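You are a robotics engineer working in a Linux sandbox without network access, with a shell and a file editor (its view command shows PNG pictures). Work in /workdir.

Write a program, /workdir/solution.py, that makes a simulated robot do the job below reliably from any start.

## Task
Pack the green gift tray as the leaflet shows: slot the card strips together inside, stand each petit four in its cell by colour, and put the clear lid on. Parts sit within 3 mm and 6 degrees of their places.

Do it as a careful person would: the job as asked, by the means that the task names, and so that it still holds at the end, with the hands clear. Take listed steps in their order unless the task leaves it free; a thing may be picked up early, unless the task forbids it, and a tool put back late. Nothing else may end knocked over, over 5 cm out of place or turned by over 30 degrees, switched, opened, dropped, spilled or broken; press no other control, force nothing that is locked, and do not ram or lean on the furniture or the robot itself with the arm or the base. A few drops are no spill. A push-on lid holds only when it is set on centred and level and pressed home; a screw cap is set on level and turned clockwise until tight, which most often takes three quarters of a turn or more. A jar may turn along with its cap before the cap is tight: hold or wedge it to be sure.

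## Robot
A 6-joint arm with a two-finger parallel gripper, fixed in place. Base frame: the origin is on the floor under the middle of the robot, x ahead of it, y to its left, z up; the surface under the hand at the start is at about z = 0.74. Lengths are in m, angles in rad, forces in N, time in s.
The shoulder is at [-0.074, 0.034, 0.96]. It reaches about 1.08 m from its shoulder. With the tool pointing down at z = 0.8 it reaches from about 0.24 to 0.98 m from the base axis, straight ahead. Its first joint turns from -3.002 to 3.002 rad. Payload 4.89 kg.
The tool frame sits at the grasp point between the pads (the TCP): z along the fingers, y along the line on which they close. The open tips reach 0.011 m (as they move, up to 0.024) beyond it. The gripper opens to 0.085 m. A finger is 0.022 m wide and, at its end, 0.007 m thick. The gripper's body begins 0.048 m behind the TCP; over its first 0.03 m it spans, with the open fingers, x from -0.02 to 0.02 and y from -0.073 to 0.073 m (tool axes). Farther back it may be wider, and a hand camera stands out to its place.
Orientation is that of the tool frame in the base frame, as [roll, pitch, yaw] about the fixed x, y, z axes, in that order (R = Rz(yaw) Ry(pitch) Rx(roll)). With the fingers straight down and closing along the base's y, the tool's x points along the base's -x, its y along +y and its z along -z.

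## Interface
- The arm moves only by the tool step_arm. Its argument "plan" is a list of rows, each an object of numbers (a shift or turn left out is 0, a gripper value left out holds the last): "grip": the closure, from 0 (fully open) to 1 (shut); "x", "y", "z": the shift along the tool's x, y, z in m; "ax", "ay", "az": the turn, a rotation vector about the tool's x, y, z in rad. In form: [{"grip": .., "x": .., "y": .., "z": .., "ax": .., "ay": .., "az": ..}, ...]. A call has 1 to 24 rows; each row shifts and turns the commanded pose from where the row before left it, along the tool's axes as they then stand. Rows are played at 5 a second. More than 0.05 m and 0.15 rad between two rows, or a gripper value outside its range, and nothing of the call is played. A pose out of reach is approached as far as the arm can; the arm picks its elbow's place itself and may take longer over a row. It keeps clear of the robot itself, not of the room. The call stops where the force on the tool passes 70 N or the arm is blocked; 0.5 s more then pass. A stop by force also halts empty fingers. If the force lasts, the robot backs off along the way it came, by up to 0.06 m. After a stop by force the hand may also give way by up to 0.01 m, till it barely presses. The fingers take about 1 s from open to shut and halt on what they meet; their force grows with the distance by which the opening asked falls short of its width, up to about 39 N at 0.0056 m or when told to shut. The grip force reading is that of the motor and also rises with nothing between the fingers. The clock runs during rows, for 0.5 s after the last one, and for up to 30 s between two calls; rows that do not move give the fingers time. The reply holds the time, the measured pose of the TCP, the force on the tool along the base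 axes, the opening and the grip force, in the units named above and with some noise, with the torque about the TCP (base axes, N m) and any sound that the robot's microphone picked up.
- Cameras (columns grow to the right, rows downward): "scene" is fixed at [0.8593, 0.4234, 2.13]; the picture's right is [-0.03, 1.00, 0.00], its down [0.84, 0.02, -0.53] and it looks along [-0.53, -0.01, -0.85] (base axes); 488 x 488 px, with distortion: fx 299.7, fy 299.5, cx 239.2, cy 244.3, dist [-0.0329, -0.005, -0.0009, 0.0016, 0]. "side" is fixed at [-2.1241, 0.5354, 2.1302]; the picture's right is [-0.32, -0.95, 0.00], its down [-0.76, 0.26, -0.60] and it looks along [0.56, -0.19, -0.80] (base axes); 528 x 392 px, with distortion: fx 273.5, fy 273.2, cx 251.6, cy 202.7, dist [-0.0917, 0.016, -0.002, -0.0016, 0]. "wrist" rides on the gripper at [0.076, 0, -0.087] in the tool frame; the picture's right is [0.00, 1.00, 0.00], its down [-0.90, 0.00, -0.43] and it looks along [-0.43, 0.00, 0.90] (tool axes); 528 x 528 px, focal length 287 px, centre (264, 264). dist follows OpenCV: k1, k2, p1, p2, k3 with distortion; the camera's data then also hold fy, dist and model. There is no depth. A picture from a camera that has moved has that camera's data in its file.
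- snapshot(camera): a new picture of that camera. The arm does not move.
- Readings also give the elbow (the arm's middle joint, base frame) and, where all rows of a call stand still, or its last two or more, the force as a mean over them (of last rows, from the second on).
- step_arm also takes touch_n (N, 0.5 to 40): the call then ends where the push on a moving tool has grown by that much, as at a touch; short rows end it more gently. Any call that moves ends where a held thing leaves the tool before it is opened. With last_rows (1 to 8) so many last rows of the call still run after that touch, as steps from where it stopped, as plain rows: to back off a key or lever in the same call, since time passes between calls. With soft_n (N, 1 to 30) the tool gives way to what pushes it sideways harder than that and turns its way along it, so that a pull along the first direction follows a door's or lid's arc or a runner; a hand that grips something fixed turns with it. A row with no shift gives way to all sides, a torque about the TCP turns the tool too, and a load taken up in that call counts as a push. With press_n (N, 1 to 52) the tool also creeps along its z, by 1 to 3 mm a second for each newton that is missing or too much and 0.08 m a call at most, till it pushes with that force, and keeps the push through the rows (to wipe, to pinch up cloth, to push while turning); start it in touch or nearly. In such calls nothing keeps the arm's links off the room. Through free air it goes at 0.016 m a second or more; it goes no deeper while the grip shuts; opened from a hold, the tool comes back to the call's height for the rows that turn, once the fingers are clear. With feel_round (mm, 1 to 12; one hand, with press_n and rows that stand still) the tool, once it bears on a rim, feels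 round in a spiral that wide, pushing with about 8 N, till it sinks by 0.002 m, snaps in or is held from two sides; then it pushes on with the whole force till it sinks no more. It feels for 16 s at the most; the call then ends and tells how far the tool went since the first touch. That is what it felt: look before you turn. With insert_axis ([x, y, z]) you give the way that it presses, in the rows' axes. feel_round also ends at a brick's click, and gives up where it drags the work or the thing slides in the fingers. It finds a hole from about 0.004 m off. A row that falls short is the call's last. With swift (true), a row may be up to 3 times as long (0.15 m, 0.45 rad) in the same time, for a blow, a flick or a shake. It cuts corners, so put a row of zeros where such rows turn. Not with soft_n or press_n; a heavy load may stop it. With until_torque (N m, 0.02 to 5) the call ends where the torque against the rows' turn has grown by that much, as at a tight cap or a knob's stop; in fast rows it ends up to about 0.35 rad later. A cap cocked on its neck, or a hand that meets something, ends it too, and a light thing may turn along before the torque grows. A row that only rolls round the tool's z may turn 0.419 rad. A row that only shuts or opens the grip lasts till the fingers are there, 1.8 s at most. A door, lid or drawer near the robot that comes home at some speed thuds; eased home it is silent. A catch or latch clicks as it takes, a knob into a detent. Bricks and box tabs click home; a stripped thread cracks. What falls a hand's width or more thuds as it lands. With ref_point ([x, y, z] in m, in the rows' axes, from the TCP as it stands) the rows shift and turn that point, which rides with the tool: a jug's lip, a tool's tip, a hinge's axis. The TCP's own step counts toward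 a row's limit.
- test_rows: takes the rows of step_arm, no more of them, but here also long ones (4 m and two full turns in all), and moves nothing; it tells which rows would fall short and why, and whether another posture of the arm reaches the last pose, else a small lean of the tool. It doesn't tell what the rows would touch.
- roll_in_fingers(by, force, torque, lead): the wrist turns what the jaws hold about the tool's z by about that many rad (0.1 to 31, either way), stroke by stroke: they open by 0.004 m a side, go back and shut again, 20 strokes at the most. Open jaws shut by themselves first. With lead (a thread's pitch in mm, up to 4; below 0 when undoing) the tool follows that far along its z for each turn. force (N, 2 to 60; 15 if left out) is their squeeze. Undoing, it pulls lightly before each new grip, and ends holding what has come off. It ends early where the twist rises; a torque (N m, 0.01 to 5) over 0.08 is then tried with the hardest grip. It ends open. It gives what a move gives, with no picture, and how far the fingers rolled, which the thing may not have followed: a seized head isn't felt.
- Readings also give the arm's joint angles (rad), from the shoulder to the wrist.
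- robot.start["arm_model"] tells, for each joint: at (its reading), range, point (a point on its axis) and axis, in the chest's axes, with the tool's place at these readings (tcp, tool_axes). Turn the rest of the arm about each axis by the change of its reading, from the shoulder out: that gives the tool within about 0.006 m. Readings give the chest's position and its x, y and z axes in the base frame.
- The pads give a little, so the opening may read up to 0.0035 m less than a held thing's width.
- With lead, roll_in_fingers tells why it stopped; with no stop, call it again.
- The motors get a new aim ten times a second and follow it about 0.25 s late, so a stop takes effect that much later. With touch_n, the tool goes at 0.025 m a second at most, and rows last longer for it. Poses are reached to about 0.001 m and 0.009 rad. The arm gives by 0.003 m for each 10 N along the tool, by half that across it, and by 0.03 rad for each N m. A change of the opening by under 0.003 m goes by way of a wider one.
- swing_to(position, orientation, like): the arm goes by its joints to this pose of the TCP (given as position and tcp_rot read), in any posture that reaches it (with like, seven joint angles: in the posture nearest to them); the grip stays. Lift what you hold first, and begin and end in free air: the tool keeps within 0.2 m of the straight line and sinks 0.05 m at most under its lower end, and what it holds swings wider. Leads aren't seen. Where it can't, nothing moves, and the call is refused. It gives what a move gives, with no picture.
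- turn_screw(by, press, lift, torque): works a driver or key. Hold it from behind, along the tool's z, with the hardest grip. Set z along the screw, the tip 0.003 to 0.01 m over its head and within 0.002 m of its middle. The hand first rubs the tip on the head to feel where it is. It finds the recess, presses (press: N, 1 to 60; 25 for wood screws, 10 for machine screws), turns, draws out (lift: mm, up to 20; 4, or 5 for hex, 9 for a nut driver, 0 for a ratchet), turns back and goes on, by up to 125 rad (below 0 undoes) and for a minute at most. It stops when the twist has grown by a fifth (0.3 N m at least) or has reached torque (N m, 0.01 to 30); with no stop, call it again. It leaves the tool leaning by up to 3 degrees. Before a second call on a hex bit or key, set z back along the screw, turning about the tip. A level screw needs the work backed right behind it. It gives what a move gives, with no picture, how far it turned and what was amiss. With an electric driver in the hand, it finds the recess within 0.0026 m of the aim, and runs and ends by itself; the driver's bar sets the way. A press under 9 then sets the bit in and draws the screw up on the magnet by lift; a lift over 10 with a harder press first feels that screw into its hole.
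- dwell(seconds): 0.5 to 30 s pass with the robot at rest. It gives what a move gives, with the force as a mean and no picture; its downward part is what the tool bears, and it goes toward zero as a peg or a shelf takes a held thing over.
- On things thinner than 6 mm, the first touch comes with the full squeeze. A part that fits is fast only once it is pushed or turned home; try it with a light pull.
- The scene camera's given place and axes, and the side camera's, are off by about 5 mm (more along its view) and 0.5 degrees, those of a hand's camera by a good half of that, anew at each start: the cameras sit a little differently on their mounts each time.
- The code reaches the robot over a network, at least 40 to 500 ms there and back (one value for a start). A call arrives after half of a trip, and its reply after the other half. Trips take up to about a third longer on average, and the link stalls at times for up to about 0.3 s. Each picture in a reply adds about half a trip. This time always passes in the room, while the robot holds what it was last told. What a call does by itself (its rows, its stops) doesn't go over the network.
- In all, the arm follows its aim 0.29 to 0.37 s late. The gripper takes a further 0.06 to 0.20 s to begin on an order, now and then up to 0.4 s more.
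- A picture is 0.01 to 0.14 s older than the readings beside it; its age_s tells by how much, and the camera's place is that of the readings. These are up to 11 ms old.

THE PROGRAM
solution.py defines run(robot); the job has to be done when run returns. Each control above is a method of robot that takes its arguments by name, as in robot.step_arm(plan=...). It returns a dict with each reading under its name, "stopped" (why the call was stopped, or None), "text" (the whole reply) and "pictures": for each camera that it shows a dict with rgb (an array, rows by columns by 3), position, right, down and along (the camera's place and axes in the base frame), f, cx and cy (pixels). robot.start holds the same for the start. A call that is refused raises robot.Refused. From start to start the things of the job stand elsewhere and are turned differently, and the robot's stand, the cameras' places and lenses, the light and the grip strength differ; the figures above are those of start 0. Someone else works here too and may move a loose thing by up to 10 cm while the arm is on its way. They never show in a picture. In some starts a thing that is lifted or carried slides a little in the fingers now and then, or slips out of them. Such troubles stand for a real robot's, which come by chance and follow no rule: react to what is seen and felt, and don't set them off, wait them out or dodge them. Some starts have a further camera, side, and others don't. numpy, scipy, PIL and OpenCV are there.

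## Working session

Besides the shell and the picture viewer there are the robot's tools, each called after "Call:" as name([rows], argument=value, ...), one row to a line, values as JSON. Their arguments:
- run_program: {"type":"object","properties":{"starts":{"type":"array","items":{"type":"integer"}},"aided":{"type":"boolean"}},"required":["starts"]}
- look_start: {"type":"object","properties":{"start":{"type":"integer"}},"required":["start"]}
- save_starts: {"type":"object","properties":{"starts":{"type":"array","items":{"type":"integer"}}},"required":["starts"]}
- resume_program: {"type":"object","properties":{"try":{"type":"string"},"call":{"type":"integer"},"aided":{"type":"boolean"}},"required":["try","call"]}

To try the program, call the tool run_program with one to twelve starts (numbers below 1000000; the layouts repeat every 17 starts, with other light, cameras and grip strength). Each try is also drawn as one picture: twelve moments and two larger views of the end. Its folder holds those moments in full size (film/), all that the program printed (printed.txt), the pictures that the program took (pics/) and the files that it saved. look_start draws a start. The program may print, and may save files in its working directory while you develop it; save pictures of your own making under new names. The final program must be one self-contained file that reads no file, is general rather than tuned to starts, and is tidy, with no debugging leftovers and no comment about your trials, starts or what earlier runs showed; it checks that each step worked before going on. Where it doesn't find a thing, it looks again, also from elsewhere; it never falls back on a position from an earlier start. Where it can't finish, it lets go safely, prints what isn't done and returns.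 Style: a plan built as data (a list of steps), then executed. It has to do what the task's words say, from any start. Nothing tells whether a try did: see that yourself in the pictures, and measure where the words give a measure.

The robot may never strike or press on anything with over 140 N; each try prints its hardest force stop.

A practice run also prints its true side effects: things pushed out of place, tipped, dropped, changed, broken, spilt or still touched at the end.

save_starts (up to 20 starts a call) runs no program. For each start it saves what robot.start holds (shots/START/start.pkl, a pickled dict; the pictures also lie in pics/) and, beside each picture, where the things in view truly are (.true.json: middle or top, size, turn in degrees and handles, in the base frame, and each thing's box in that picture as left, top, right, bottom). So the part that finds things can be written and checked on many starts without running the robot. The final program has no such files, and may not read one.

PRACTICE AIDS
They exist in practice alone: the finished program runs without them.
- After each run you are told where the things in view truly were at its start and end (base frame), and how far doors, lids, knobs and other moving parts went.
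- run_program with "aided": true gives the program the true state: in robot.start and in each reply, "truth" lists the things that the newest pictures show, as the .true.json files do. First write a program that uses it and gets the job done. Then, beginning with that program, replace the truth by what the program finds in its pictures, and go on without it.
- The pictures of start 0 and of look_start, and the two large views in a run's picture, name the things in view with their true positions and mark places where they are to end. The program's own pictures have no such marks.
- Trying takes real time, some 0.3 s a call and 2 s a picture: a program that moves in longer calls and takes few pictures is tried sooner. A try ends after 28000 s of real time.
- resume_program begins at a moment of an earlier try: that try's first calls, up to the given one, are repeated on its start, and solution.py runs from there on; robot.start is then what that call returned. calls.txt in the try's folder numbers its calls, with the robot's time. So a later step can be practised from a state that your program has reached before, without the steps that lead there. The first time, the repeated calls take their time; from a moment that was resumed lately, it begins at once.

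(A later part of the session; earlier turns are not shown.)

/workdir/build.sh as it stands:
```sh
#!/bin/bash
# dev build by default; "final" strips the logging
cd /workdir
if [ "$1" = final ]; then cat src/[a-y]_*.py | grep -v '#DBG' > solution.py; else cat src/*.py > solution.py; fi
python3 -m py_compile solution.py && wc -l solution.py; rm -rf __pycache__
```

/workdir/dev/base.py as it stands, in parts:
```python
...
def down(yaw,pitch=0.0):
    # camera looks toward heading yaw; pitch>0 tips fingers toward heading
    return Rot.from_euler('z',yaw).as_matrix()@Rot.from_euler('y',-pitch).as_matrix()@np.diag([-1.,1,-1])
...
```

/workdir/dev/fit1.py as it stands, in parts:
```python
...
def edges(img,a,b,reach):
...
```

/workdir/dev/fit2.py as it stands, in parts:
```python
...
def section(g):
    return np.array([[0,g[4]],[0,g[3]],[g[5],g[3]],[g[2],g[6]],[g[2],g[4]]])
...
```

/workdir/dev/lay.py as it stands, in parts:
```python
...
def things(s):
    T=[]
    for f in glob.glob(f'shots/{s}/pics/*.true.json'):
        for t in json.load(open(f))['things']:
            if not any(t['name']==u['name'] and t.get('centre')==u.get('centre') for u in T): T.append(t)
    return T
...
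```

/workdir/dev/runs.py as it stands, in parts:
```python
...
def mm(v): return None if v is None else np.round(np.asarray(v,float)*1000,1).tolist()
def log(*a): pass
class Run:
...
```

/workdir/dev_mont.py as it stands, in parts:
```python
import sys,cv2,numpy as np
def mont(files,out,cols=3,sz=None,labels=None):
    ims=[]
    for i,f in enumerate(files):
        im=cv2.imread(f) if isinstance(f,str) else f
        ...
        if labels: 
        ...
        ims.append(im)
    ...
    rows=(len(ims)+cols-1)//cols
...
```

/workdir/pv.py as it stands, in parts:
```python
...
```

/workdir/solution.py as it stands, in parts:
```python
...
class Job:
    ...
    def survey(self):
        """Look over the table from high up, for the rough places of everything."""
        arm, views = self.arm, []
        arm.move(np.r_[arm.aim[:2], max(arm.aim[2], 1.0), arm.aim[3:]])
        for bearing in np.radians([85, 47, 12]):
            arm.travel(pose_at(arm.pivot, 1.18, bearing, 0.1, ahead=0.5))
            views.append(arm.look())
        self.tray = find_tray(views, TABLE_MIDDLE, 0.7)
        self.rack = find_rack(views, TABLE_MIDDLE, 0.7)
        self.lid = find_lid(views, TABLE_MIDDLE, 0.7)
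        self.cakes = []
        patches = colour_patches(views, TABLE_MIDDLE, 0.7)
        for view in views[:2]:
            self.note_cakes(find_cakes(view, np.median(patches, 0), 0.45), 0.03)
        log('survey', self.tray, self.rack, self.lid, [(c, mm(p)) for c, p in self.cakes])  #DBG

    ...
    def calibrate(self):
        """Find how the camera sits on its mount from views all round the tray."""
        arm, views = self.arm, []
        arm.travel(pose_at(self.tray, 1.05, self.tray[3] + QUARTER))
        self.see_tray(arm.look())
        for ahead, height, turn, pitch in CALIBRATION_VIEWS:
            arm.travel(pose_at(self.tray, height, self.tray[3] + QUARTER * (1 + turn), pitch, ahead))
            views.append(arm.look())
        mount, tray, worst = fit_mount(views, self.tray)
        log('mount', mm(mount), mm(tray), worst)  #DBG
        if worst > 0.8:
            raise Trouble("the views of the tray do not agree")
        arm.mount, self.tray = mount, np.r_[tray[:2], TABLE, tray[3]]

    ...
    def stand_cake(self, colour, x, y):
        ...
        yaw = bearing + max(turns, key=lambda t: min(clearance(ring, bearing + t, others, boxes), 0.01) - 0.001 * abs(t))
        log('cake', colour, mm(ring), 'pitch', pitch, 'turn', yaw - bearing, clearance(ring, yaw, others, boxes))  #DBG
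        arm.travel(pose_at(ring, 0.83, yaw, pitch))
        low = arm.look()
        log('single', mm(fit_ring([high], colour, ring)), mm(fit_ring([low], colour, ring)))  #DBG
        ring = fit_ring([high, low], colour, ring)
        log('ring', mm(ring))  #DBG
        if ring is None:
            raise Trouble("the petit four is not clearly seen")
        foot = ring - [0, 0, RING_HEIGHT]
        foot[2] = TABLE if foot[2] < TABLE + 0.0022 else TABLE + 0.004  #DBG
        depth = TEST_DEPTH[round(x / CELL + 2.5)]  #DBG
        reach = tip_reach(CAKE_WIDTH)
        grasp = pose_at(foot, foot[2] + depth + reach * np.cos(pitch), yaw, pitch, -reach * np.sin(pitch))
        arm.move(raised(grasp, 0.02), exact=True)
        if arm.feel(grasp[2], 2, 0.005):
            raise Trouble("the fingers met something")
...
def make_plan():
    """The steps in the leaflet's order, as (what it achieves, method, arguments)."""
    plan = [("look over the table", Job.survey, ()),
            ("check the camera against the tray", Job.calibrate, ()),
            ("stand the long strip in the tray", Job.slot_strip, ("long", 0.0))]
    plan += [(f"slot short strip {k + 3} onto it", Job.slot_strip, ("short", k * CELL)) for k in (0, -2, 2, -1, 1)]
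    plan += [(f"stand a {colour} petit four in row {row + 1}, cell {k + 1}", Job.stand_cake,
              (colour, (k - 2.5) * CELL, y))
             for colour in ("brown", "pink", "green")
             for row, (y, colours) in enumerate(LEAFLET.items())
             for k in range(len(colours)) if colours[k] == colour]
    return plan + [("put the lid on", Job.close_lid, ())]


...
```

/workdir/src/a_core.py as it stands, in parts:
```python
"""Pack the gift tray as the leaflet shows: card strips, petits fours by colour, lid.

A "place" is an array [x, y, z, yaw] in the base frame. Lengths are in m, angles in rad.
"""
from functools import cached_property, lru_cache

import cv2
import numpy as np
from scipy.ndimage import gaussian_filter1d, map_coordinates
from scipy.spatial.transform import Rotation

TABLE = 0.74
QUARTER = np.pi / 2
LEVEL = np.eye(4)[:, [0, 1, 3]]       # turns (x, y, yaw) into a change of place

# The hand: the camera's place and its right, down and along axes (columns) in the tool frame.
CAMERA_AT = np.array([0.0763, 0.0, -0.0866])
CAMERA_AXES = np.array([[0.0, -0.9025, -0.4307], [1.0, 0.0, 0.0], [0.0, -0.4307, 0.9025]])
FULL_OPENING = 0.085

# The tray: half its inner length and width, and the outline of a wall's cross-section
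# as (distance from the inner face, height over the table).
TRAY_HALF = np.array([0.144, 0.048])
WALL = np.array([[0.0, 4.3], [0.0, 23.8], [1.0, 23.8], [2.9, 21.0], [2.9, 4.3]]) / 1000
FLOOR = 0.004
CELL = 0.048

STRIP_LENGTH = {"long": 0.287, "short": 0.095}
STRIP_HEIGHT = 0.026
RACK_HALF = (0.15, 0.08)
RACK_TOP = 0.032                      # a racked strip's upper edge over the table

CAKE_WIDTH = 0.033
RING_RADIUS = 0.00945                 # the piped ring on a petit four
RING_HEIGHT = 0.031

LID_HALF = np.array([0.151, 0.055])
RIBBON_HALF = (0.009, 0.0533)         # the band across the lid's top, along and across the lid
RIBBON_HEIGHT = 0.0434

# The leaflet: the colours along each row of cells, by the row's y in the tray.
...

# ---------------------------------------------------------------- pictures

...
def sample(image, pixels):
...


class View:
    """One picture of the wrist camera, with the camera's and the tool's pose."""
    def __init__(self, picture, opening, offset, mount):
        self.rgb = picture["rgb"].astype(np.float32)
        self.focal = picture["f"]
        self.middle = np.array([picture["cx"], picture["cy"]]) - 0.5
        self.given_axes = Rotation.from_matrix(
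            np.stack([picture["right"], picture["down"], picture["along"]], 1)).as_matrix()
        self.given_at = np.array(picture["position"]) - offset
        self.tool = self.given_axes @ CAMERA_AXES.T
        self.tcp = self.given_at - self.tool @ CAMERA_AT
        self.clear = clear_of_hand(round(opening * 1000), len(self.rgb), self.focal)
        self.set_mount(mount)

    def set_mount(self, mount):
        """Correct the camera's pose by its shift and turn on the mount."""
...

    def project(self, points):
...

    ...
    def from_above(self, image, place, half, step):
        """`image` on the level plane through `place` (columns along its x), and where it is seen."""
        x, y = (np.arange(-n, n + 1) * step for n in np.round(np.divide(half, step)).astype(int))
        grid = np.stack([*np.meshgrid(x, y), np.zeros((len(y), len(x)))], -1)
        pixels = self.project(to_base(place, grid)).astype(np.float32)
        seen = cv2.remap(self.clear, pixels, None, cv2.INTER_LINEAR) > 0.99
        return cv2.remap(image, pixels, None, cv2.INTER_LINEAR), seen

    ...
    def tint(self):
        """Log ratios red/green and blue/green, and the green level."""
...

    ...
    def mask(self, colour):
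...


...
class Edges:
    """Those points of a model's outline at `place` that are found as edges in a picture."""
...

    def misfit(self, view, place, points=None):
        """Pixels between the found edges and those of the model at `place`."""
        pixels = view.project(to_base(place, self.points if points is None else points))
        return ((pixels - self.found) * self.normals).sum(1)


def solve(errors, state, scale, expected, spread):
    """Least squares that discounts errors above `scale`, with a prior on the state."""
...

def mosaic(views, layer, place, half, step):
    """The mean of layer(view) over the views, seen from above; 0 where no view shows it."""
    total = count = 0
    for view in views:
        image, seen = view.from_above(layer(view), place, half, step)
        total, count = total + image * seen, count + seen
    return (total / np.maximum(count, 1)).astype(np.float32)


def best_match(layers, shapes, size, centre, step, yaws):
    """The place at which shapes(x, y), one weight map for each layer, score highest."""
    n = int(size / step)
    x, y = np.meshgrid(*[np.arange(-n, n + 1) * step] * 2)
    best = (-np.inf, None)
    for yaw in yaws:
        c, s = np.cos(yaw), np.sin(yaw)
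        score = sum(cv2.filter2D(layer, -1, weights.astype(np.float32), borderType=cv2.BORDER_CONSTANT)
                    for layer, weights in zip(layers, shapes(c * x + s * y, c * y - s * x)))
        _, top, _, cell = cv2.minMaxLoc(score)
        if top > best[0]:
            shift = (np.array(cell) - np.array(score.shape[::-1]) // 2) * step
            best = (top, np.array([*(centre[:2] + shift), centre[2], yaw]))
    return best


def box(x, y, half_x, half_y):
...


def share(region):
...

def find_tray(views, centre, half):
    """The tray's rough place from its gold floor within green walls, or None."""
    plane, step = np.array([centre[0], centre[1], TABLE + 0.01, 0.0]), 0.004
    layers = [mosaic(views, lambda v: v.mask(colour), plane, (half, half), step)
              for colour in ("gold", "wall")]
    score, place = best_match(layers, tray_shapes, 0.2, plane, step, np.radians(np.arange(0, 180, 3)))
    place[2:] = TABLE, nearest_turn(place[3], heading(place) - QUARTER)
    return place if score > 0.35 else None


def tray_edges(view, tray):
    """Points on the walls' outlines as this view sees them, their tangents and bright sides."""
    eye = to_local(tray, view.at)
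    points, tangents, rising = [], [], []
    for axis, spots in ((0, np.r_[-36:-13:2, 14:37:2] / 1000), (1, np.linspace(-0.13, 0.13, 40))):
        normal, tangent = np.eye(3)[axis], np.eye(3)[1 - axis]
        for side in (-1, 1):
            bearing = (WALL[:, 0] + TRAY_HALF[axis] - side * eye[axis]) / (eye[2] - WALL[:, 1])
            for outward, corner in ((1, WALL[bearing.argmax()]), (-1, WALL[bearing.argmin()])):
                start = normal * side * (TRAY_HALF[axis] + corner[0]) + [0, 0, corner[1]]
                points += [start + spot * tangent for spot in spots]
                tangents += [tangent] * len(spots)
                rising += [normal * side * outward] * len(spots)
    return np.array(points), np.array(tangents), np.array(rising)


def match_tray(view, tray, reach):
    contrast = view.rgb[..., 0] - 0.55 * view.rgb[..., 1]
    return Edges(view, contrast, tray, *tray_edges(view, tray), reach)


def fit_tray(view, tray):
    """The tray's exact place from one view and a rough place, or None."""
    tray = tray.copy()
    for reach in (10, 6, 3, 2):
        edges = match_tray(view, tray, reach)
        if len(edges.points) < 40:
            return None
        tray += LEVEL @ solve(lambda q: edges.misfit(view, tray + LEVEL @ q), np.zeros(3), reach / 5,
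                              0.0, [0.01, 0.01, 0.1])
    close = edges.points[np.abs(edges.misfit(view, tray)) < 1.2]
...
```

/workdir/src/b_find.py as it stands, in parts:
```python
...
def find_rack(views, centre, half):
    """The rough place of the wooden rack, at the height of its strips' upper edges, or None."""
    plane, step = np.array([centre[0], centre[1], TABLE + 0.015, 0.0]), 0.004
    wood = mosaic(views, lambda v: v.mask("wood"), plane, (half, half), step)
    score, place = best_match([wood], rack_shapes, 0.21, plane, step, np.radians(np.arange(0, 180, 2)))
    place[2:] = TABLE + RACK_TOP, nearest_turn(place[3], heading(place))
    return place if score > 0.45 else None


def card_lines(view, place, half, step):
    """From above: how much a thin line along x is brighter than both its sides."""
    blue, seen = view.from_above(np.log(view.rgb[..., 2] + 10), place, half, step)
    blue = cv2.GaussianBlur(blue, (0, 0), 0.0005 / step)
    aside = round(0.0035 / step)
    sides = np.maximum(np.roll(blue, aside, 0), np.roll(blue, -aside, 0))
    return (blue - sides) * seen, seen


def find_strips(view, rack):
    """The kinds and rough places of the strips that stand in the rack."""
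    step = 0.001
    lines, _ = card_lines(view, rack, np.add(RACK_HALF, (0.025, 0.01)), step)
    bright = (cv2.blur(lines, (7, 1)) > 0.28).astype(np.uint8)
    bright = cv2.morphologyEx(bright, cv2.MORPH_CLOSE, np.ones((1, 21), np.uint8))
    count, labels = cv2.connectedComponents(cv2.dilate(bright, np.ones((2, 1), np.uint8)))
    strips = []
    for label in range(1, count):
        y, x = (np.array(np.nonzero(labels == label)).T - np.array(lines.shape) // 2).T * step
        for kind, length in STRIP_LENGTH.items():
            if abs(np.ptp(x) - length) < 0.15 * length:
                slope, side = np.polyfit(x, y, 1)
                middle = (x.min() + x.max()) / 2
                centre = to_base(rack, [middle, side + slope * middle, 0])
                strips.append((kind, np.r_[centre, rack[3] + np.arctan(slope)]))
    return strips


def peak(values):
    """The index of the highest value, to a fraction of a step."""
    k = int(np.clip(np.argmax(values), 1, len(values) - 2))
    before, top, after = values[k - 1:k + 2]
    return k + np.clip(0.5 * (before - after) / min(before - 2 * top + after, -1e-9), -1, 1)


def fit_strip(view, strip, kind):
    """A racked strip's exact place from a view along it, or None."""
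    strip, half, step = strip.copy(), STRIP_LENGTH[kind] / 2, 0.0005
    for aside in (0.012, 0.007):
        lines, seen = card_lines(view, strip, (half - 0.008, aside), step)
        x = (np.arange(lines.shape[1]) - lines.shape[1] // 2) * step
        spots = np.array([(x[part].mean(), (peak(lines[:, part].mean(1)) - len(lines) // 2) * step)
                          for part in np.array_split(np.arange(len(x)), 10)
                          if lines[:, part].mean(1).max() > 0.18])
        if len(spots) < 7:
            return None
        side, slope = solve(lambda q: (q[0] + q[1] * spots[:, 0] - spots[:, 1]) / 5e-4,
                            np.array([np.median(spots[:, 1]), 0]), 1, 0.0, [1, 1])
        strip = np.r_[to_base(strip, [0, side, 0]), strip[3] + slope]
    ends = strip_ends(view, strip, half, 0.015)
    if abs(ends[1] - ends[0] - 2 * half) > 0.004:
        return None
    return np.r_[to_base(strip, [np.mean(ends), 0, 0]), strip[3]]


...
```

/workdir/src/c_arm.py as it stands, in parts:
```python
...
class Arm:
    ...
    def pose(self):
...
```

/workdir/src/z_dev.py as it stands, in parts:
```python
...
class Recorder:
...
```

```bash
cd /workdir && cp -r src dev/src_v1 && python3 - <<'E'
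s=open('src/a_core.py').read()
head_end=s.index('# ---------------------------------------------------------------- pictures')
head='''"""Pack the gift tray as the leaflet shows: card strips, petits fours by colour, lid.

A "place" is an array [x, y, z, yaw, pitch, roll] in the base frame; an upright one may leave out
the last two. A pose is the place of the TCP, with x the way the camera looks and z toward the
wrist. Lengths are in m, angles in rad.
"""
from collections import namedtuple
from functools import cached_property, lru_cache

import cv2
import numpy as np
from scipy.ndimage import gaussian_filter1d, map_coordinates
from scipy.spatial.transform import Rotation

TABLE = 0.74
TABLE_MIDDLE = np.array([0.35, 0.35])
QUARTER = np.pi / 2
UP = np.array([0.0, 0.0, 1.0])
FIXED = 1e-6                          # the spread of a value that a fit must leave alone

# The hand: the tool's axes in a pose's axes; the camera's place and its right, down and along
# axes (columns) in the tool's.
TOOL_AXES = np.diag([-1.0, 1.0, -1.0])
CAMERA_AT = np.array([0.0763, 0.0, -0.0866])
CAMERA_AXES = np.array([[0.0, -0.9025, -0.4307], [1.0, 0.0, 0.0], [0.0, -0.4307, 0.9025]])
FULL_OPENING = 0.085
TRAVEL_HEIGHT = 0.85

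# The tray: half its inner length and width, and the outline of a wall's cross-section
# as (distance from the inner face, height over the table).
TRAY_HALF = np.array([0.144, 0.048])
WALL = np.array([[0.0, 4.3], [0.0, 23.8], [1.0, 23.8], [2.9, 21.0], [2.9, 4.3]]) / 1000
FLOOR = 0.004
CELL = 0.048

# A strip's place is the middle of its upper edge.
STRIP_LENGTH = {"long": 0.287, "short": 0.095}
STRIP_HEIGHT = 0.026
STRIP_THICKNESS = 0.002
RACK_HALF = np.array([0.15, 0.08])
RACK_HEIGHT = 0.014
RACKED_HEIGHT = 0.032                 # a racked strip's upper edge over the table

# A petit four's place is the middle of the ring piped on its top.
CAKE_COLOURS = ("brown", "pink", "green")
CAKE_WIDTH = 0.032
CAKE_HEIGHT = 0.031
RING_RADIUS = 0.00945

# The lid's place is the middle of the ribbon across its top.
LID_HALF = np.array([0.151, 0.055])
LID_HEIGHT = 0.0434
RIBBON_HALF = (0.009, 0.0533)
BOW_HALF = (0.042, 0.012)
KNOT_WIDTH, KNOT_HEIGHT = 0.022, 0.019

# The leaflet: the strips' places in the tray, and each cell's colour by its middle.
GRID_TOP = FLOOR + STRIP_HEIGHT
STRIPS = [("long", 0.0)] + [("short", k * CELL) for k in range(-2, 3)]
ROWS = {0.02425: ("green", "pink", "brown", "green", "pink", "brown"),
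        -0.02425: ("brown", "pink", "green", "brown", "pink", "green")}
CELLS = {((k - 2.5) * CELL, y): colour for y, row in ROWS.items() for k, colour in enumerate(row)}


class Trouble(Exception):
    """A step did not work out."""


# ---------------------------------------------------------------- geometry

def heading(vector):
    return np.arctan2(vector[1], vector[0])


def nearest_turn(angle, to, period=np.pi):
    """The angle that equals `angle` up to whole periods and is closest to `to`."""
    return to + (angle - to + period / 2) % period - period / 2


def apart(a, b):
    return float(np.hypot(a[0] - b[0], a[1] - b[1]))


def place_at(position, height, yaw=0.0, pitch=0.0, ahead=0.0):
    """A place at a height over a position, or `ahead` of it along the yaw."""
    return np.array([position[0] + ahead * np.cos(yaw), position[1] + ahead * np.sin(yaw),
                     height, yaw, pitch, 0.0])


def place_of(position, axes):
    return np.r_[position, Rotation.from_matrix(axes).as_euler("ZYX")]


def raised(place, by):
    return place + np.array([0, 0, by, 0, 0, 0])


def axes_of(place):
    return Rotation.from_euler("ZYX", np.asarray(place)[..., 3:]).as_matrix()


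def to_base(place, points):
    return np.asarray(points, float) @ axes_of(place).T + place[:3]


def to_local(place, points):
    return (np.asarray(points, float) - place[:3]) @ axes_of(place)


def within(place, *local):
    """The place that has these first coordinates, and zeros for the rest, in the axes of `place`."""
    local = np.r_[local, np.zeros(6 - len(local))]
    return place_of(to_base(place, local[:3]), axes_of(place) @ axes_of(local))


def relative(place, other):
    """The other place in the axes of `place`."""
    return place_of(to_local(place, other[:3]), axes_of(place).T @ axes_of(other))


def tip_reach(opening):
    """How far the fingertips stand beyond the TCP."""
    return 0.024 - 0.013 * (opening / FULL_OPENING) ** 2.7


'''
head=head.replace('''A "place" is an array [x, y, z, yaw, pitch, roll] in the base frame; an upright one may leave out
the last two. A pose is the place of the TCP, with x the way the camera looks and z toward the
wrist. Lengths are in m, angles in rad.''','''A "place" is an array [x, y, z, yaw, pitch, roll]. A "pose" is the place of the TCP, with x the way
the camera looks and z toward the wrist. Lengths are in m, angles in rad.''')
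s=head+s[head_end:]
s=s.replace('''        self.tool = self.given_axes @ CAMERA_AXES.T
        self.tcp = self.given_at - self.tool @ CAMERA_AT
''','''        tool = self.given_axes @ CAMERA_AXES.T
        self.pose = place_of(self.given_at - tool @ CAMERA_AT, tool @ TOOL_AXES)
''')
s=s.replace('"""`image` on the level plane through `place` (columns along its x), and where it is seen."""','"""`image` on the xy plane of `place` (columns along its x), and where it is seen."""')
s=s.replace('''    def misfit(self, view, place, points=None):
        """Pixels between the found edges and those of the model at `place`."""
        pixels = view.project(to_base(place, self.points if points is None else points))
        return ((pixels - self.found) * self.normals).sum(1)
''','''    def misfit(self, view, place):
        """Pixels between the found edges and those of the model at `place`."""
        return ((view.project(to_base(place, self.points)) - self.found) * self.normals).sum(1)
''')
s=s.replace('''def mosaic(views''','''def fit_outline(views, match, place, spread, reaches):
    """Move a place till its outline lies on the edges that match(view, place, reach) finds.

    Gives the place, the outline's points that then agree, and their share of those in view.
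    """
    def errors(q):
        return np.concatenate([edges.misfit(view, q) for view, edges in zip(views, matches)])

    expected = place
    for reach in reaches:
        matches = [match(view, place, reach) for view in views]
        place = solve(errors, place, max(reach / 5, 0.6), expected, spread)
    agreeing = np.concatenate([edges.points for edges in matches])[np.abs(errors(place)) < 1.1]
    return place, agreeing, len(agreeing) / max(sum(edges.seen for edges in matches), 1)


def mosaic(views''')
s=s.replace("best = (top, np.array([*(centre[:2] + shift), centre[2], yaw]))","best = (top, place_at(centre[:2] + shift, centre[2], yaw))")
tray=s.index('def find_tray(')
s=s[:tray]+'''def find_tray(views, centre, half):
    """The tray's rough place from its gold floor within green walls, or None."""
    plane, step = place_at(centre, TABLE + 0.01), 0.004
    layers = [mosaic(views, lambda v: v.mask(colour), plane, (half, half), step)
              for colour in ("gold", "wall")]
    score, tray = best_match(layers, tray_shapes, 0.2, plane, step, np.radians(np.arange(0, 180, 3)))
    return place_at(tray, TABLE, nearest_turn(tray[3], heading(tray) - QUARTER)) if score > 0.35 else None


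def wall_outline(eye, half, section, spots, ways):
    """Points on the outlines of four walls as an eye sees them, their tangents and bright sides."""
    outline = []
    for axis in (0, 1):
        normal, tangent = np.eye(3)[axis], np.eye(3)[1 - axis]
        for side in (-1, 1):
            bearing = (section[:, 0] + half[axis] - side * eye[axis]) / (eye[2] - section[:, 1])
            for outward in ways:
                corner = section[np.argmax(outward * bearing)]
                start = normal * side * (half[axis] + corner[0]) + corner[1] * UP
                outline += [(start + spot * tangent, tangent, normal * side * outward) for spot in spots[axis]]
    return np.moveaxis(outline, 1, 0)


def match_tray(view, tray, reach):
    spots = np.r_[-36:-13:2, 14:37:2] / 1000, np.linspace(-0.13, 0.13, 40)
    outline = wall_outline(to_local(tray, view.at), TRAY_HALF, WALL, spots, (1, -1))
    return Edges(view, view.rgb[..., 0] - 0.55 * view.rgb[..., 1], tray, *outline, reach)


def fit_tray(view, tray):
    """The tray's exact place from one view and a rough place, or None."""
    tray, points, agreed = fit_outline([view], match_tray, tray, [0.02, 0.02, FIXED, 0.2, FIXED, FIXED],
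                                       (10, 6, 3, 2))
    at_ends = np.abs(points[:, 0]) > 0.14
    log('fit_tray', round(agreed, 2), at_ends.sum(), (~at_ends).sum())  #DBG
    good = agreed > 0.35 and min(at_ends.sum(), (~at_ends).sum()) >= 14
    return place_at(tray, TABLE, tray[3]) if good else None


def fit_mount(views, tray):
    """The camera's error on its mount and the tray's place from views all round, and the worst misfit."""
    def errors(q):
        for view in views:
            view.set_mount(q[:6])
        return [edges.misfit(view, q[6:12]) + q[12] for view, edges in zip(views, matches)]

    state = expected = np.r_[np.zeros(6), tray, 0.0]
    for reach, height_spread in ((9, 1e-5), (6, 1e-5), (4, 1e-4), (3, 3e-4), (2, 3e-4)):
        for view in views:
            view.set_mount(state[:6])
        matches = [match_tray(view, state[6:12], reach) for view in views]
        state = solve(lambda q: np.concatenate(errors(q)), state, reach / 5, expected,
                      [0.002] * 3 + [0.004] * 3 + [1, 1, height_spread, 1, FIXED, FIXED, 0.1])
    worst = max(np.percentile(np.abs(e), 60) if len(e) > 40 else np.inf for e in errors(state))
    return state[:6], place_at(state[6:8], TABLE, state[9]), worst
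'''
open('src/a_core.py','w').write(s)

f=open('src/b_find.py').read()
f=f.replace('''    """The rough place of the wooden rack, at the height of its strips' upper edges, or None."""
    plane, step = np.array([centre[0], centre[1], TABLE + 0.015, 0.0]), 0.004''','''    """The rough place of the wooden rack, or None."""
    plane, step = place_at(centre, TABLE + RACK_HEIGHT), 0.004''')
f=f.replace('''    score, place = best_match([wood], rack_shapes, 0.21, plane, step, np.radians(np.arange(0, 180, 2)))
    place[2:] = TABLE + RACK_TOP, nearest_turn(place[3], heading(place))
    return place if score > 0.45 else None
''','''    score, rack = best_match([wood], rack_shapes, 0.21, plane, step, np.radians(np.arange(0, 180, 2)))
    return place_at(rack, TABLE, nearest_turn(rack[3], heading(rack))) if score > 0.45 else None


def match_rack(view, rack, reach):
    spots = [np.linspace(-0.9, 0.9, 30) * half for half in RACK_HALF[::-1]]
    outline = wall_outline(to_local(rack, view.at), RACK_HALF, np.array([[0, 0], [0, RACK_HEIGHT]]), spots, (1,))
    return Edges(view, 100 * (view.tint[1] - view.tint[0]), rack, *outline, reach)


def fit_rack(view, rack):
    """The rack's exact place from one view and a rough place, or None."""
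    rack, _, agreed = fit_outline([view], match_rack, rack, [0.02, 0.02, FIXED, 0.2, FIXED, FIXED], (8, 5, 3))
    log('fit_rack', round(agreed, 2))  #DBG
    return place_at(rack, TABLE, rack[3]) if agreed > 0.5 else None
''')
open('src/b_find.py','w').write(f)
E
python3 - <<'E'
import os
os.chdir('/workdir')
f=open('src/b_find.py').read()
a=f.index('def find_strips('); b=f.index('def peak(')
f=f[:a]+'''def find_strips(view, rack):
    """The kinds and rough places of the strips that stand in the rack."""
    plane, step = raised(rack, RACKED_HEIGHT), 0.001
    lines = card_lines(view, plane, RACK_HALF + (0.025, 0.01), step)
    bright = (cv2.blur(lines, (7, 1)) > 0.28).astype(np.uint8)
    bright = cv2.morphologyEx(bright, cv2.MORPH_CLOSE, np.ones((1, 21), np.uint8))
    count, labels = cv2.connectedComponents(cv2.dilate(bright, np.ones((2, 1), np.uint8)))
    strips = []
    for label in range(1, count):
        y, x = (np.array(np.nonzero(labels == label)).T - np.array(lines.shape) // 2).T * step
        for kind, length in STRIP_LENGTH.items():
            if abs(np.ptp(x) - length) < 0.15 * length:
                slope, side = np.polyfit(x, y, 1)
                middle = (x.min() + x.max()) / 2
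                strips.append((kind, within(plane, middle, side + slope * middle, 0, np.arctan(slope))))
    return strips


'''+f[b:]
f=f.replace("    return (blue - sides) * seen, seen\n","    return (blue - sides) * seen\n")
a=f.index('def fit_strip('); 
f=f[:a]+'''def fit_line(view, strip, half, leeway):
    """A standing strip's place, shifted sideways and turned onto its bright upper edge, or None."""
    step = 0.0005
    for aside in (leeway, 0.007):
        lines = card_lines(view, strip, (half - 0.005, aside), step)
        x = (np.arange(lines.shape[1]) - lines.shape[1] // 2) * step
        spots = np.array([(x[part].mean(), (peak(lines[:, part].mean(1)) - len(lines) // 2) * step)
                          for part in np.array_split(np.arange(len(x)), 10)
                          if lines[:, part].mean(1).max() > 0.1])
        if len(spots) < 5:
            return None
        side, slope = solve(lambda q: (q[0] + q[1] * spots[:, 0] - spots[:, 1]) / 5e-4,
                            np.array([np.median(spots[:, 1]), 0]), 1, 0.0, [1, 1])
        strip = within(strip, 0, side, 0, np.arctan(slope))
    return strip


def end_error(view, strip, half, side, leeway):
    """How far along its x a strip's end is seen from where its place has it."""
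    step = 0.00025
    blue, _ = view.from_above(view.rgb[..., 2], within(strip, side * half), (leeway, 0.004), step)
    middle = len(blue) // 2
    line = blue[middle - 2:middle + 3].mean(0) - blue[[0, 1, 2, -3, -2, -1]].mean(0)
    fall = -side * gaussian_filter1d(line, 0.0007 / step, order=1)
    return (peak(fall) - len(fall) // 2) * step


def fit_strip(view, strip, kind):
    """A racked strip's exact place from a view along it, or None."""
    half = STRIP_LENGTH[kind] / 2
    strip = fit_line(view, strip, half, 0.012)
    if strip is None:
        return None
    errors = [end_error(view, strip, half, side, 0.015) for side in (-1, 1)]
    return within(strip, np.mean(errors)) if np.ptp(errors) < 0.004 else None


# ---------------------------------------------------------------- the petits fours

def summits(score, least, step):
    """Local maxima at least 25 mm apart, as (x, y) from the map's middle, the highest first."""
    score, found = score.copy(), []
    while score.max() > least:
        cell = np.unravel_index(score.argmax(), score.shape)
        found.append((np.array(cell) - np.array(score.shape) // 2)[::-1] * step)
        cv2.circle(score, (int(cell[1]), int(cell[0])), round(0.025 / step), -1.0, -1)
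    return found


def find_cakes(view, plane, half):
    """Upright petits fours with their tops near a plane, by the ring and dot: colours and rough places."""
    step = 0.001
    radius = np.hypot(*np.mgrid[-13:14, -13:14]) * step
    disc = share((radius < 0.0132).astype(np.float32))
    pattern = ((radius < 0.0044) | (np.abs(radius - RING_RADIUS) < 0.001)).astype(np.float32)
    pattern = cv2.GaussianBlur(pattern, (0, 0), 1.0)
    pattern = pattern - (pattern * disc).sum()
    pattern *= disc / np.sqrt((pattern ** 2 * disc).sum())

    def mean(image):
        return cv2.filter2D(view.from_above(image, plane, half, step)[0], -1, disc)

    level, seen = view.from_above(np.log(view.rgb[..., 1] + 10), plane, half, step)
    level -= level.mean()
    spread = cv2.filter2D(level ** 2, -1, disc) - cv2.filter2D(level, -1, disc) ** 2
    match = cv2.filter2D(level, -1, pattern) / np.sqrt(np.maximum(spread, 0) + 0.05 ** 2)
    match *= cv2.filter2D(seen.astype(np.float32), -1, disc, borderType=cv2.BORDER_CONSTANT) > 0.97
    pink, green, redness = mean(view.mask("pink")), mean(view.mask("green")), mean(view.tint[0])
    scores = {"pink": -match * (pink > 0.6), "green": -match * (green > 0.35),
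              "brown": match * (pink < 0.6) * (green < 0.1) * (redness > 0.0)}
    return [(colour, within(plane, *spot))
            for colour, score in scores.items() for spot in summits(score, 0.4, step)]


def fit_ring(views, colour, cake, height_spread, tilt_spread=FIXED):
    """A petit four's exact place from close views of its ring, or None."""
    angle = np.linspace(0, 2 * np.pi, 36, endpoint=False)
    out = np.stack([np.cos(angle), np.sin(angle), 0 * angle], 1)
    tangents = np.cross(UP, out)
    outline = (np.r_[out * (RING_RADIUS - 0.001), out * (RING_RADIUS + 0.001)],
               np.r_[tangents, tangents], np.r_[out, -out])

    def match(view, place, reach):
        return Edges(view, view.rgb[..., 1] * (1 if colour == "brown" else -1), place, *outline, reach)

    cake, points, agreed = fit_outline(views, match, cake, [0.01, 0.01, height_spread, FIXED, tilt_spread, FIXED],
                                       (3, 3, 2))
    fit_ring.last = agreed  #DBG
    return cake if agreed > 0.5 and len(points) > 30 * len(views) else None


def read_cells(view, tray):
    """The cells that are not empty: the colour and offset of what stands there, or None for anything else."""
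    tops, cells = raised(tray, FLOOR + CAKE_HEIGHT), {}
    found = find_cakes(view, tops, TRAY_HALF + 0.015)
    for cell in CELLS:
        gold, _ = view.from_above(view.mask("gold"), within(tray, *cell, FLOOR), (0.007, 0.007), 0.001)
        if gold.mean() < 0.6:
            cells[cell] = None
        for colour, rough in found:
            cake = fit_ring([view], colour, rough, FIXED) if apart(rough, within(tops, *cell)) < 0.012 else None
            if cake is not None:
                cells[cell] = colour, to_local(tray, cake[:3])[:2] - cell
    return cells


# ---------------------------------------------------------------- the lid

def ribbon_shapes(x, y):
    cross = box(x, y, *RIBBON_HALF) | box(x, y, *BOW_HALF)
    return [share(cross) - 2 * share(box(x, y, 0.07, 0.075) & ~cross)]


def find_lid(views, centre, half):
    """The rough place of the clear lid from the cross of its red ribbon and bow, or None."""
    plane, step = place_at(centre, TABLE + LID_HEIGHT + 0.004), 0.003
    red = mosaic(views, lambda v: v.mask("red"), plane, (half, half), step)
    score, lid = best_match([red], ribbon_shapes, 0.105, plane, step, np.radians(np.arange(0, 180, 3)))
    return place_at(lid, TABLE + LID_HEIGHT, nearest_turn(lid[3], heading(lid) - QUARTER)) if score > 0.3 else None


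def match_lid(view, lid, reach):
    outline = [([side * RIBBON_HALF[0], y, 0], [0, 1, 0], [-side, 0, 0])
               for side in (-1, 1) for y in np.r_[-49:-28:2, 29:50:2] / 1000]
    outline += [([x, side * RIBBON_HALF[1], 0], [1, 0, 0], [0, -side, 0])
                for side in (-1, 1) for x in np.linspace(-0.006, 0.006, 9)]
    return Edges(view, view.rgb[..., 0] - view.rgb[..., 1], lid, *np.moveaxis(outline, 1, 0), reach)


def fit_lid(views, lid, height_spread=FIXED, tilt_spread=FIXED):
    """The lid's exact place from the edges of the ribbon across its top, or None."""
    lid, points, agreed = fit_outline(views, match_lid, lid, [0.02, 0.02, height_spread, 0.2, FIXED, tilt_spread],
                                      (8, 5, 3, 2))
    log('fit_lid', round(agreed, 2), len(points))  #DBG
    return lid if agreed > 0.6 and len(points) > 20 * len(views) else None
'''
open('src/b_find.py','w').write(f)
E
cat > dev/t_p1.py <<'E'
exec(open('dev/runs.py').read())
# racked strips + rack fit on every rack overview of runs 009/010
for name in ['009_start4','009_start9']+[f'010_start{k}' for k in (0,1,2,3,4,9)]:
    r=Run(name); out=[]
    for n in r.P:
        v=r.view(n)
        if abs(v.pose[2]-1.0)<0.003:
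            rough=find_rack([v],v.pose,0.33)
            if rough is None or apart(rough,v.pose)>0.03: continue
            rack=fit_rack(v,rough); S=find_strips(v,rough if rack is None else rack)
            out.append((n,None if rack is None else mm(rack[[0,1,3]]),''.join(k[0] for k,p in S)))
    print(name,out)
E
python3 dev/t_p1.py
```

```text
009_start4 [(30, [547.7, 335.6, 873.3], 'lssss'), (68, [548.0, 335.4, 872.9], 'sssss'), (103, [547.7, 335.5, 872.6], 'sss'), (141, [557.2, 327.7, 871.9], 'sss'), (178, [547.5, 335.7, 872.6], 's'), (199, [547.8, 335.6, 872.6], 's'), (238, [557.7, 327.2, 868.9], 's')]
009_start9 [(30, [600.6, 175.9, 666.1], 'lsssss'), (52, [592.9, 185.6, 665.3], 'sssss'), (63, [588.0, 192.1, 664.0], 'lsssss'), (102, [592.9, 185.7, 664.5], 'lssss'), (180, [588.4, 191.6, 665.9], 'lss'), (217, [593.5, 185.3, 667.1], 'ls')]
010_start0 [(29, None, 'lsssss')]
010_start1 [(33, None, 'lsssss')]
010_start2 [(29, None, 'lsssss')]
010_start3 [(29, None, 'lsssss')]
010_start4 [(29, None, 'lsssss')]
010_start9 [(29, None, 'lsssss')]
```

```bash
cd /workdir && cat > dev/t_p2.py <<'E'
exec(open('dev/runs.py').read())
o=[]
for name,n in (('009_start4',30),('009_start4',103),('009_start9',52),('010_start1',33)):
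    r=Run(name); v=r.view(n); rough=find_rack([v],v.pose,0.33)
    im,_=v.from_above(v.rgb,raised(rough,RACK_HEIGHT),(0.18,0.11),0.00025)
    t=np.log((im[...,0]+2)/(im[...,2]+2))
    py=t[:,300:-300].mean(1); px=t[200:-200].mean(0)
    g=lambda p:(np.array([np.argmax(np.gradient(p)[:len(p)//4]),len(p)*3//4+np.argmin(np.gradient(p)[len(p)*3//4:])])-len(p)//2)*0.25
    print(name,n,g(px),np.ptp(g(px)),g(py),np.ptp(g(py)))
    im,_=v.from_above(v.rgb,raised(rough,RACKED_HEIGHT),(0.175,0.1),0.001)
    L=card_lines(v,raised(rough,RACKED_HEIGHT),(0.175,0.1),0.001)
    o+= [im[...,::-1].astype(np.uint8),cv2.cvtColor(np.clip(L*400,0,255).astype(np.uint8),cv2.COLOR_GRAY2BGR)]
mont(o,'v/a.png',4)
E
python3 dev/t_p2.py
```

```text
009_start4 30 [-151.25  160.75] 312.0 [-89.75  82.25] 172.0
009_start4 103 [-151.5  160.5] 312.0 [-68.25  57.25] 125.5
009_start9 52 [-148.5  146. ] 294.5 [-71.5  79.5] 151.0
010_start1 33 [-152.75  159.25] 312.0 [-85.    87.25] 172.25
```

View /workdir/v/a.png

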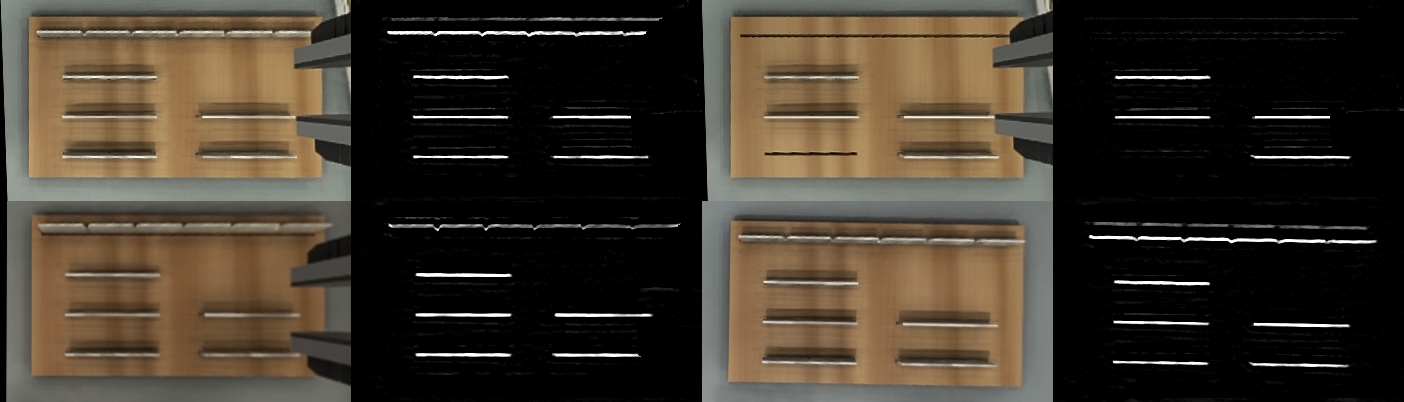

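```bash
cd /workdir && sed -i 's/RACK_HALF = np.array(\[0.15, 0.08\])/RACK_HALF = np.array([0.156, 0.086])/' src/a_core.py && python3 - <<'E'
f=open('src/b_find.py').read()
a=f.index('def end_error('); b=f.index('# ---------------------------------------------------------------- the petits')
f=f[:a]+'''def fit_end(view, strip, kind):
    """A standing strip's place, shifted along its x till its near end is where that is seen, or None."""
    step = 0.00025
    blue, _ = view.from_above(view.rgb[..., 2], within(strip, -STRIP_LENGTH[kind] / 2), (0.011, 0.004), step)
    middle = len(blue) // 2
    line = blue[middle - 2:middle + 3].mean(0) - blue[[0, 1, 2, -3, -2, -1]].mean(0)
    rise = gaussian_filter1d(line, 0.0007 / step, order=1)
    log('fit_end', round(float(rise.max()), 1), mm((peak(rise) - len(rise) // 2) * step))  #DBG
    return within(strip, (peak(rise) - len(rise) // 2) * step) if rise.max() > 2 else None


'''+f[b:]
open('src/b_find.py','w').write(f)
E
cat > src/b_fallen.py <<'E'


# ---------------------------------------------------------------- things that have fallen
# A fallen thing's place is its middle, with z toward what should be its top. Its "body" is a set
# of points on it, with their normals and the layer of evidence that each is scored on.

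Block = namedtuple("Block", "place half radius")      # an upright, rounded box; the place is on its top


def strip_body(kind):
    """Both faces of a strip (layer 0) and a margin round it (layer 1)."""
    half, high = STRIP_LENGTH[kind] / 2, STRIP_HEIGHT / 2
    along = np.linspace(-1, 1, 16 if kind == "short" else 24) * (half - 0.001)
    face = [(x, z) for x in along for z in np.linspace(-1, 1, 6) * (high - 0.001)]
    margin = [(x, side * (high + 0.0015)) for x in along for side in (-1, 1)]
    margin += [(side * (half + 0.0015), z) for z in np.linspace(-high, high, 8) for side in (-1, 1)]
    points = np.array([(x, side * STRIP_THICKNESS / 2, z) for x, z in face + margin for side in (-1, 1)])
    return points, np.sign(points * [0, 1, 0]), np.repeat([0] * len(face) + [1] * len(margin), 2)


def cake_body():
    """A petit four's icing (layer 0), paper cup (1), piping (2) and the icing between the piping (3)."""
    def circle(radius, z, count, normal, layer):
        out = [np.array([np.cos(a), np.sin(a), 0]) for a in np.linspace(0, 2 * np.pi, count, endpoint=False)]
        return [(radius * o + (z - CAKE_HEIGHT / 2) * UP, o if normal is None else normal, layer) for o in out]

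    parts = [circle(0.0155, z / 1000, 28, None, 0) for z in (13.5, 17.2, 21, 24.7, 28.5)]
    parts += [circle(0.0157, z / 1000, 28, None, 1) for z in (1, 4.5, 7.5, 10.5)]
    parts += [circle(radius / 1000, 0, count, -UP, 1) for radius, count in ((4, 8), (9, 18), (13.5, 28))]
    parts += [circle(radius / 1000, 0.0303, count, UP, 3) for radius, count in ((6.5, 14), (13, 24))]
    parts += [circle(0.002, 0.0325, 6, UP, 2), circle(RING_RADIUS, CAKE_HEIGHT, 20, UP, 2)]
    return tuple(np.array(column) for column in zip(*sum(parts, [])))


def evidence(view, kind, known):
    """For each layer of a thing's body, how each pixel speaks for or against it; 0 on known things."""
    free = view.clear.copy()
    for block in known:
        ring = [np.sign(way) * block.half + way * (block.radius + 0.001) for way in
                (np.array([np.cos(a), np.sin(a)]) for a in np.linspace(0.3, 0.3 + 2 * np.pi, 13))]
        corners = [(*xy, z) for xy in ring for z in (0, -STRIP_HEIGHT - 0.004 * (kind in CAKE_COLOURS))]
        cv2.fillConvexPoly(free, cv2.convexHull(view.project(to_base(block.place, corners)).astype(np.int32)), 0)
    card, wall = view.mask("card"), view.mask("wall")
    if kind in STRIP_LENGTH:
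        layers = [2 * card - 1 + wall, -2 * card]
    else:
        icing, cup = view.mask(kind), view.mask("brown")
        piping = {"brown": card, "pink": view.mask("red"), "green": cup}[kind]
        against = (1 - np.maximum.reduce([card, wall, icing, cup, piping]))
        between = np.minimum(icing, 1 - piping)
        layers = [icing - against, cup - against, 2 * piping - against, between - 26 / 19 * piping - against]
    return np.stack([cv2.GaussianBlur(layer, (0, 0), 0.8) * free for layer in layers])


def agreement(views, evidences, body, places):
    """For each place: the evidence on a body there, averaged over the body as the views see it."""
    points, normals, layer = body
    axes = axes_of(places).transpose(0, 2, 1)
    points, normals = places[:, None, :3] + points @ axes, normals @ axes
    total = 0
    for view, layers in zip(views, evidences):
        rays = view.at - points
        facing = np.maximum((rays * normals).sum(-1) / np.linalg.norm(rays, axis=-1), 0)
        column, row = np.moveaxis(np.clip(view.project(points) + 0.5, 0, len(view.rgb) - 1).astype(int), 2, 0)
        total = total + (facing * layers[layer, row, column]).mean(1)
    return total / len(views)


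def evolve(score, places, turn, chance):
    """The best place, and its score, found by scattering ever closer round the best ones so far."""
    for round_ in range(24):
        scores = np.concatenate([score(part) for part in np.array_split(places, len(places) // 300 + 1)])
        best = places[np.argsort(-scores)[:max(60 - 5 * round_, 8)]]
        brood = np.repeat(best, 600 // len(best), 0)
        change = chance.normal(size=brood.shape) * chance.random((len(brood), 1)) * 0.87 ** round_
        axes = Rotation.from_euler("ZYX", brood[:, 3:]) * Rotation.from_rotvec(change[:, 3:] * turn)
        places = np.r_[best, np.c_[brood[:, :3] + 0.01 * change[:, :3], axes.as_euler("ZYX")]]
    return best[0], scores.max()


def fit_fallen(views, kind, known, centre, reach):
    """The likeliest place of a thing that is none of the known ones, and how well it agrees."""
    evidences = [evidence(view, kind, known) for view in views]
    plane, step, is_strip = place_at(centre, TABLE + 0.02), 0.002, kind in STRIP_LENGTH
    signs = mosaic(views, lambda v: evidences[views.index(v)][:2].max(0), plane, (reach, reach), step)
    spots = np.argwhere(cv2.blur(signs, (2, 2) if is_strip else (7, 7)) > 0.35)[:, ::-1] - len(signs) // 2
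    if not len(spots):
        return plane, 0.0
    chance, count = np.random.default_rng(0), 12000
    places = np.c_[plane[:2] + step * spots[chance.integers(len(spots), size=count)],
                   TABLE + chance.uniform(0, 0.05, count), Rotation.random(count, chance).as_euler("ZYX")]
    if is_strip:
        places[:, 4] *= 0.03 / STRIP_LENGTH[kind]
        body, turn = strip_body(kind), np.array([0.4, 0.02, 0.02]) / [1, *[STRIP_LENGTH[kind]] * 2]
    else:
        body, turn = cake_body(), 0.6
    lowest = TABLE + (0 if is_strip else 0.014)
    place, score = evolve(lambda q: agreement(views, evidences, body, q) - 10 * np.maximum(lowest - q[:, 2], 0),
                          places, turn, chance)
    return (right_way_up(views, kind, place) if is_strip else place), score


def right_way_up(views, kind, strip):
    """The strip's place, turned over if need be so that its slots open on the proper edge."""
    slots = [0.0] if kind == "short" else [x for other, x in STRIPS if other == "short"]
    points = np.array([(x + dx, 0, z if kind == "long" else -z) for x in slots
                       for dx in np.linspace(-0.003, 0.003, 7) for z in np.linspace(0.003, 0.011, 5)])
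    ways = strip, within(strip, 0, 0, 0, 0, 0, np.pi)
    card = [sum(sample(view.mask("card"), view.project(to_base(way, points))).mean() for view in views) for way in ways]
    log('slots', card)  #DBG
    return ways[int(np.argmin(card))]
E
cat > src/c_arm.py <<'E'


# ---------------------------------------------------------------- the arm

class Arm:
    """Moves the tool by absolute poses, grips, and looks through the wrist camera."""

    def __init__(self, robot):
        self.robot, self.reading = robot, robot.start
        self.pivot = np.array(robot.start["arm_model"]["point"][0][:2])
        self.aim = self.pose
        self.offset = robot.start["pictures"]["wrist"]["position"] - to_base(self.aim, TOOL_AXES @ CAMERA_AT)
        self.mount = np.zeros(6)

    @property
    def pose(self):
        axes = Rotation.from_euler("xyz", self.reading["tcp_rot"]).as_matrix() @ TOOL_AXES
        pose = place_of(self.reading["position"], axes)
        pose[3] = nearest_turn(pose[3], self.polar(pose)[1], 2 * np.pi)
        return pose

    @property
    def opening(self):
        return self.reading["gripper_width"]

    def polar(self, point):
        """Distance and bearing from the first joint's axis."""
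        return apart(point, self.pivot), heading(np.subtract(point[:2], self.pivot))

    def in_range(self, pose):
        """The pose with its yaw within the last joint's range."""
        bearing = self.polar(pose)[1]
        turn = np.clip(nearest_turn(pose[3] - bearing, 0, 2 * np.pi), -2.95, 2.95)
        return np.r_[pose[:3], bearing + turn, pose[4:]]

    def leaning_out(self, pose, about=0.0):
        """The pose, its fingers tipped outward round a point so far beyond the TCP if the reach needs it."""
        distance, bearing = self.polar(pose)
        lacking = distance - 0.095 - np.sqrt(0.8 ** 2 - (max(pose[2], TRAVEL_HEIGHT) - 0.718) ** 2)
        lean = np.arcsin(np.clip(lacking / 0.24, 0, 0.45))
        axes = Rotation.from_rotvec(lean * np.array([np.sin(bearing), -np.cos(bearing), 0])).as_matrix() @ axes_of(pose)
        return place_of(to_base(pose, -about * UP) + about * axes[:, 2], axes)

    def way(self, start, end, stride):
        """Poses from one to another, swinging round the first joint's axis."""
        start, end = (np.r_[self.polar(pose), pose[2:]] for pose in (start, end))
        change = end - start
        length = np.linalg.norm(change[:3] * [1, max(start[0], end[0]), 1])
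        count = int(np.ceil(max(length / stride, np.abs(change[3:]).sum() / 0.13, 1)))
        return [np.r_[self.pivot + p[0] * np.array([np.cos(p[1]), np.sin(p[1])]), p[2:]]
                for p in np.linspace(start, end, count + 1)[1:]]

    def follow(self, poses, **options):
        """Play rows through the poses; tells whether a touch that was asked for ended them."""
        for first in range(0, len(poses), 24):
            rows = []
            for pose in poses[first:first + 24]:
                axes = axes_of(self.aim) @ TOOL_AXES
                turn = Rotation.from_matrix(axes.T @ axes_of(pose) @ TOOL_AXES).as_rotvec()
                change = np.r_[(pose[:3] - self.aim[:3]) @ axes, turn]
                rows.append(dict(zip(("x", "y", "z", "ax", "ay", "az"), change.tolist())))
                self.aim = pose
            self.reading = self.robot.step_arm(plan=rows, **options)
            stop = self.reading["stopped"]
            if stop and "as was asked" in stop:
                return True
            if stop or "out of reach" in self.reading["text"]:
                self.aim = self.pose
                raise Trouble(stop or "a pose is out of reach")
        return False

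    def move(self, goal, stride=0.04, exact=False, by_way_of=()):
        """Go through free air to a pose, and correct what is left over."""
        goal = self.in_range(goal)
        corners, poses = [self.aim, *by_way_of, goal], []
        for start, end in zip(corners, corners[1:]):
            if np.abs(end - start).max() > 0.0002:
                poses += self.way(start, end, stride) + [end]
        self.follow(poses + [goal])
        error = self.pose - goal
        off = np.abs(error) > np.repeat((0.0011, 0.007) if exact else (0.004, 0.02), 3)
        if off.any():
            self.aim = goal + error * off
            self.follow(self.way(self.aim, goal, stride) + [goal] * 2)

    def travel(self, goal, stride=0.04, exact=False, height=TRAVEL_HEIGHT):
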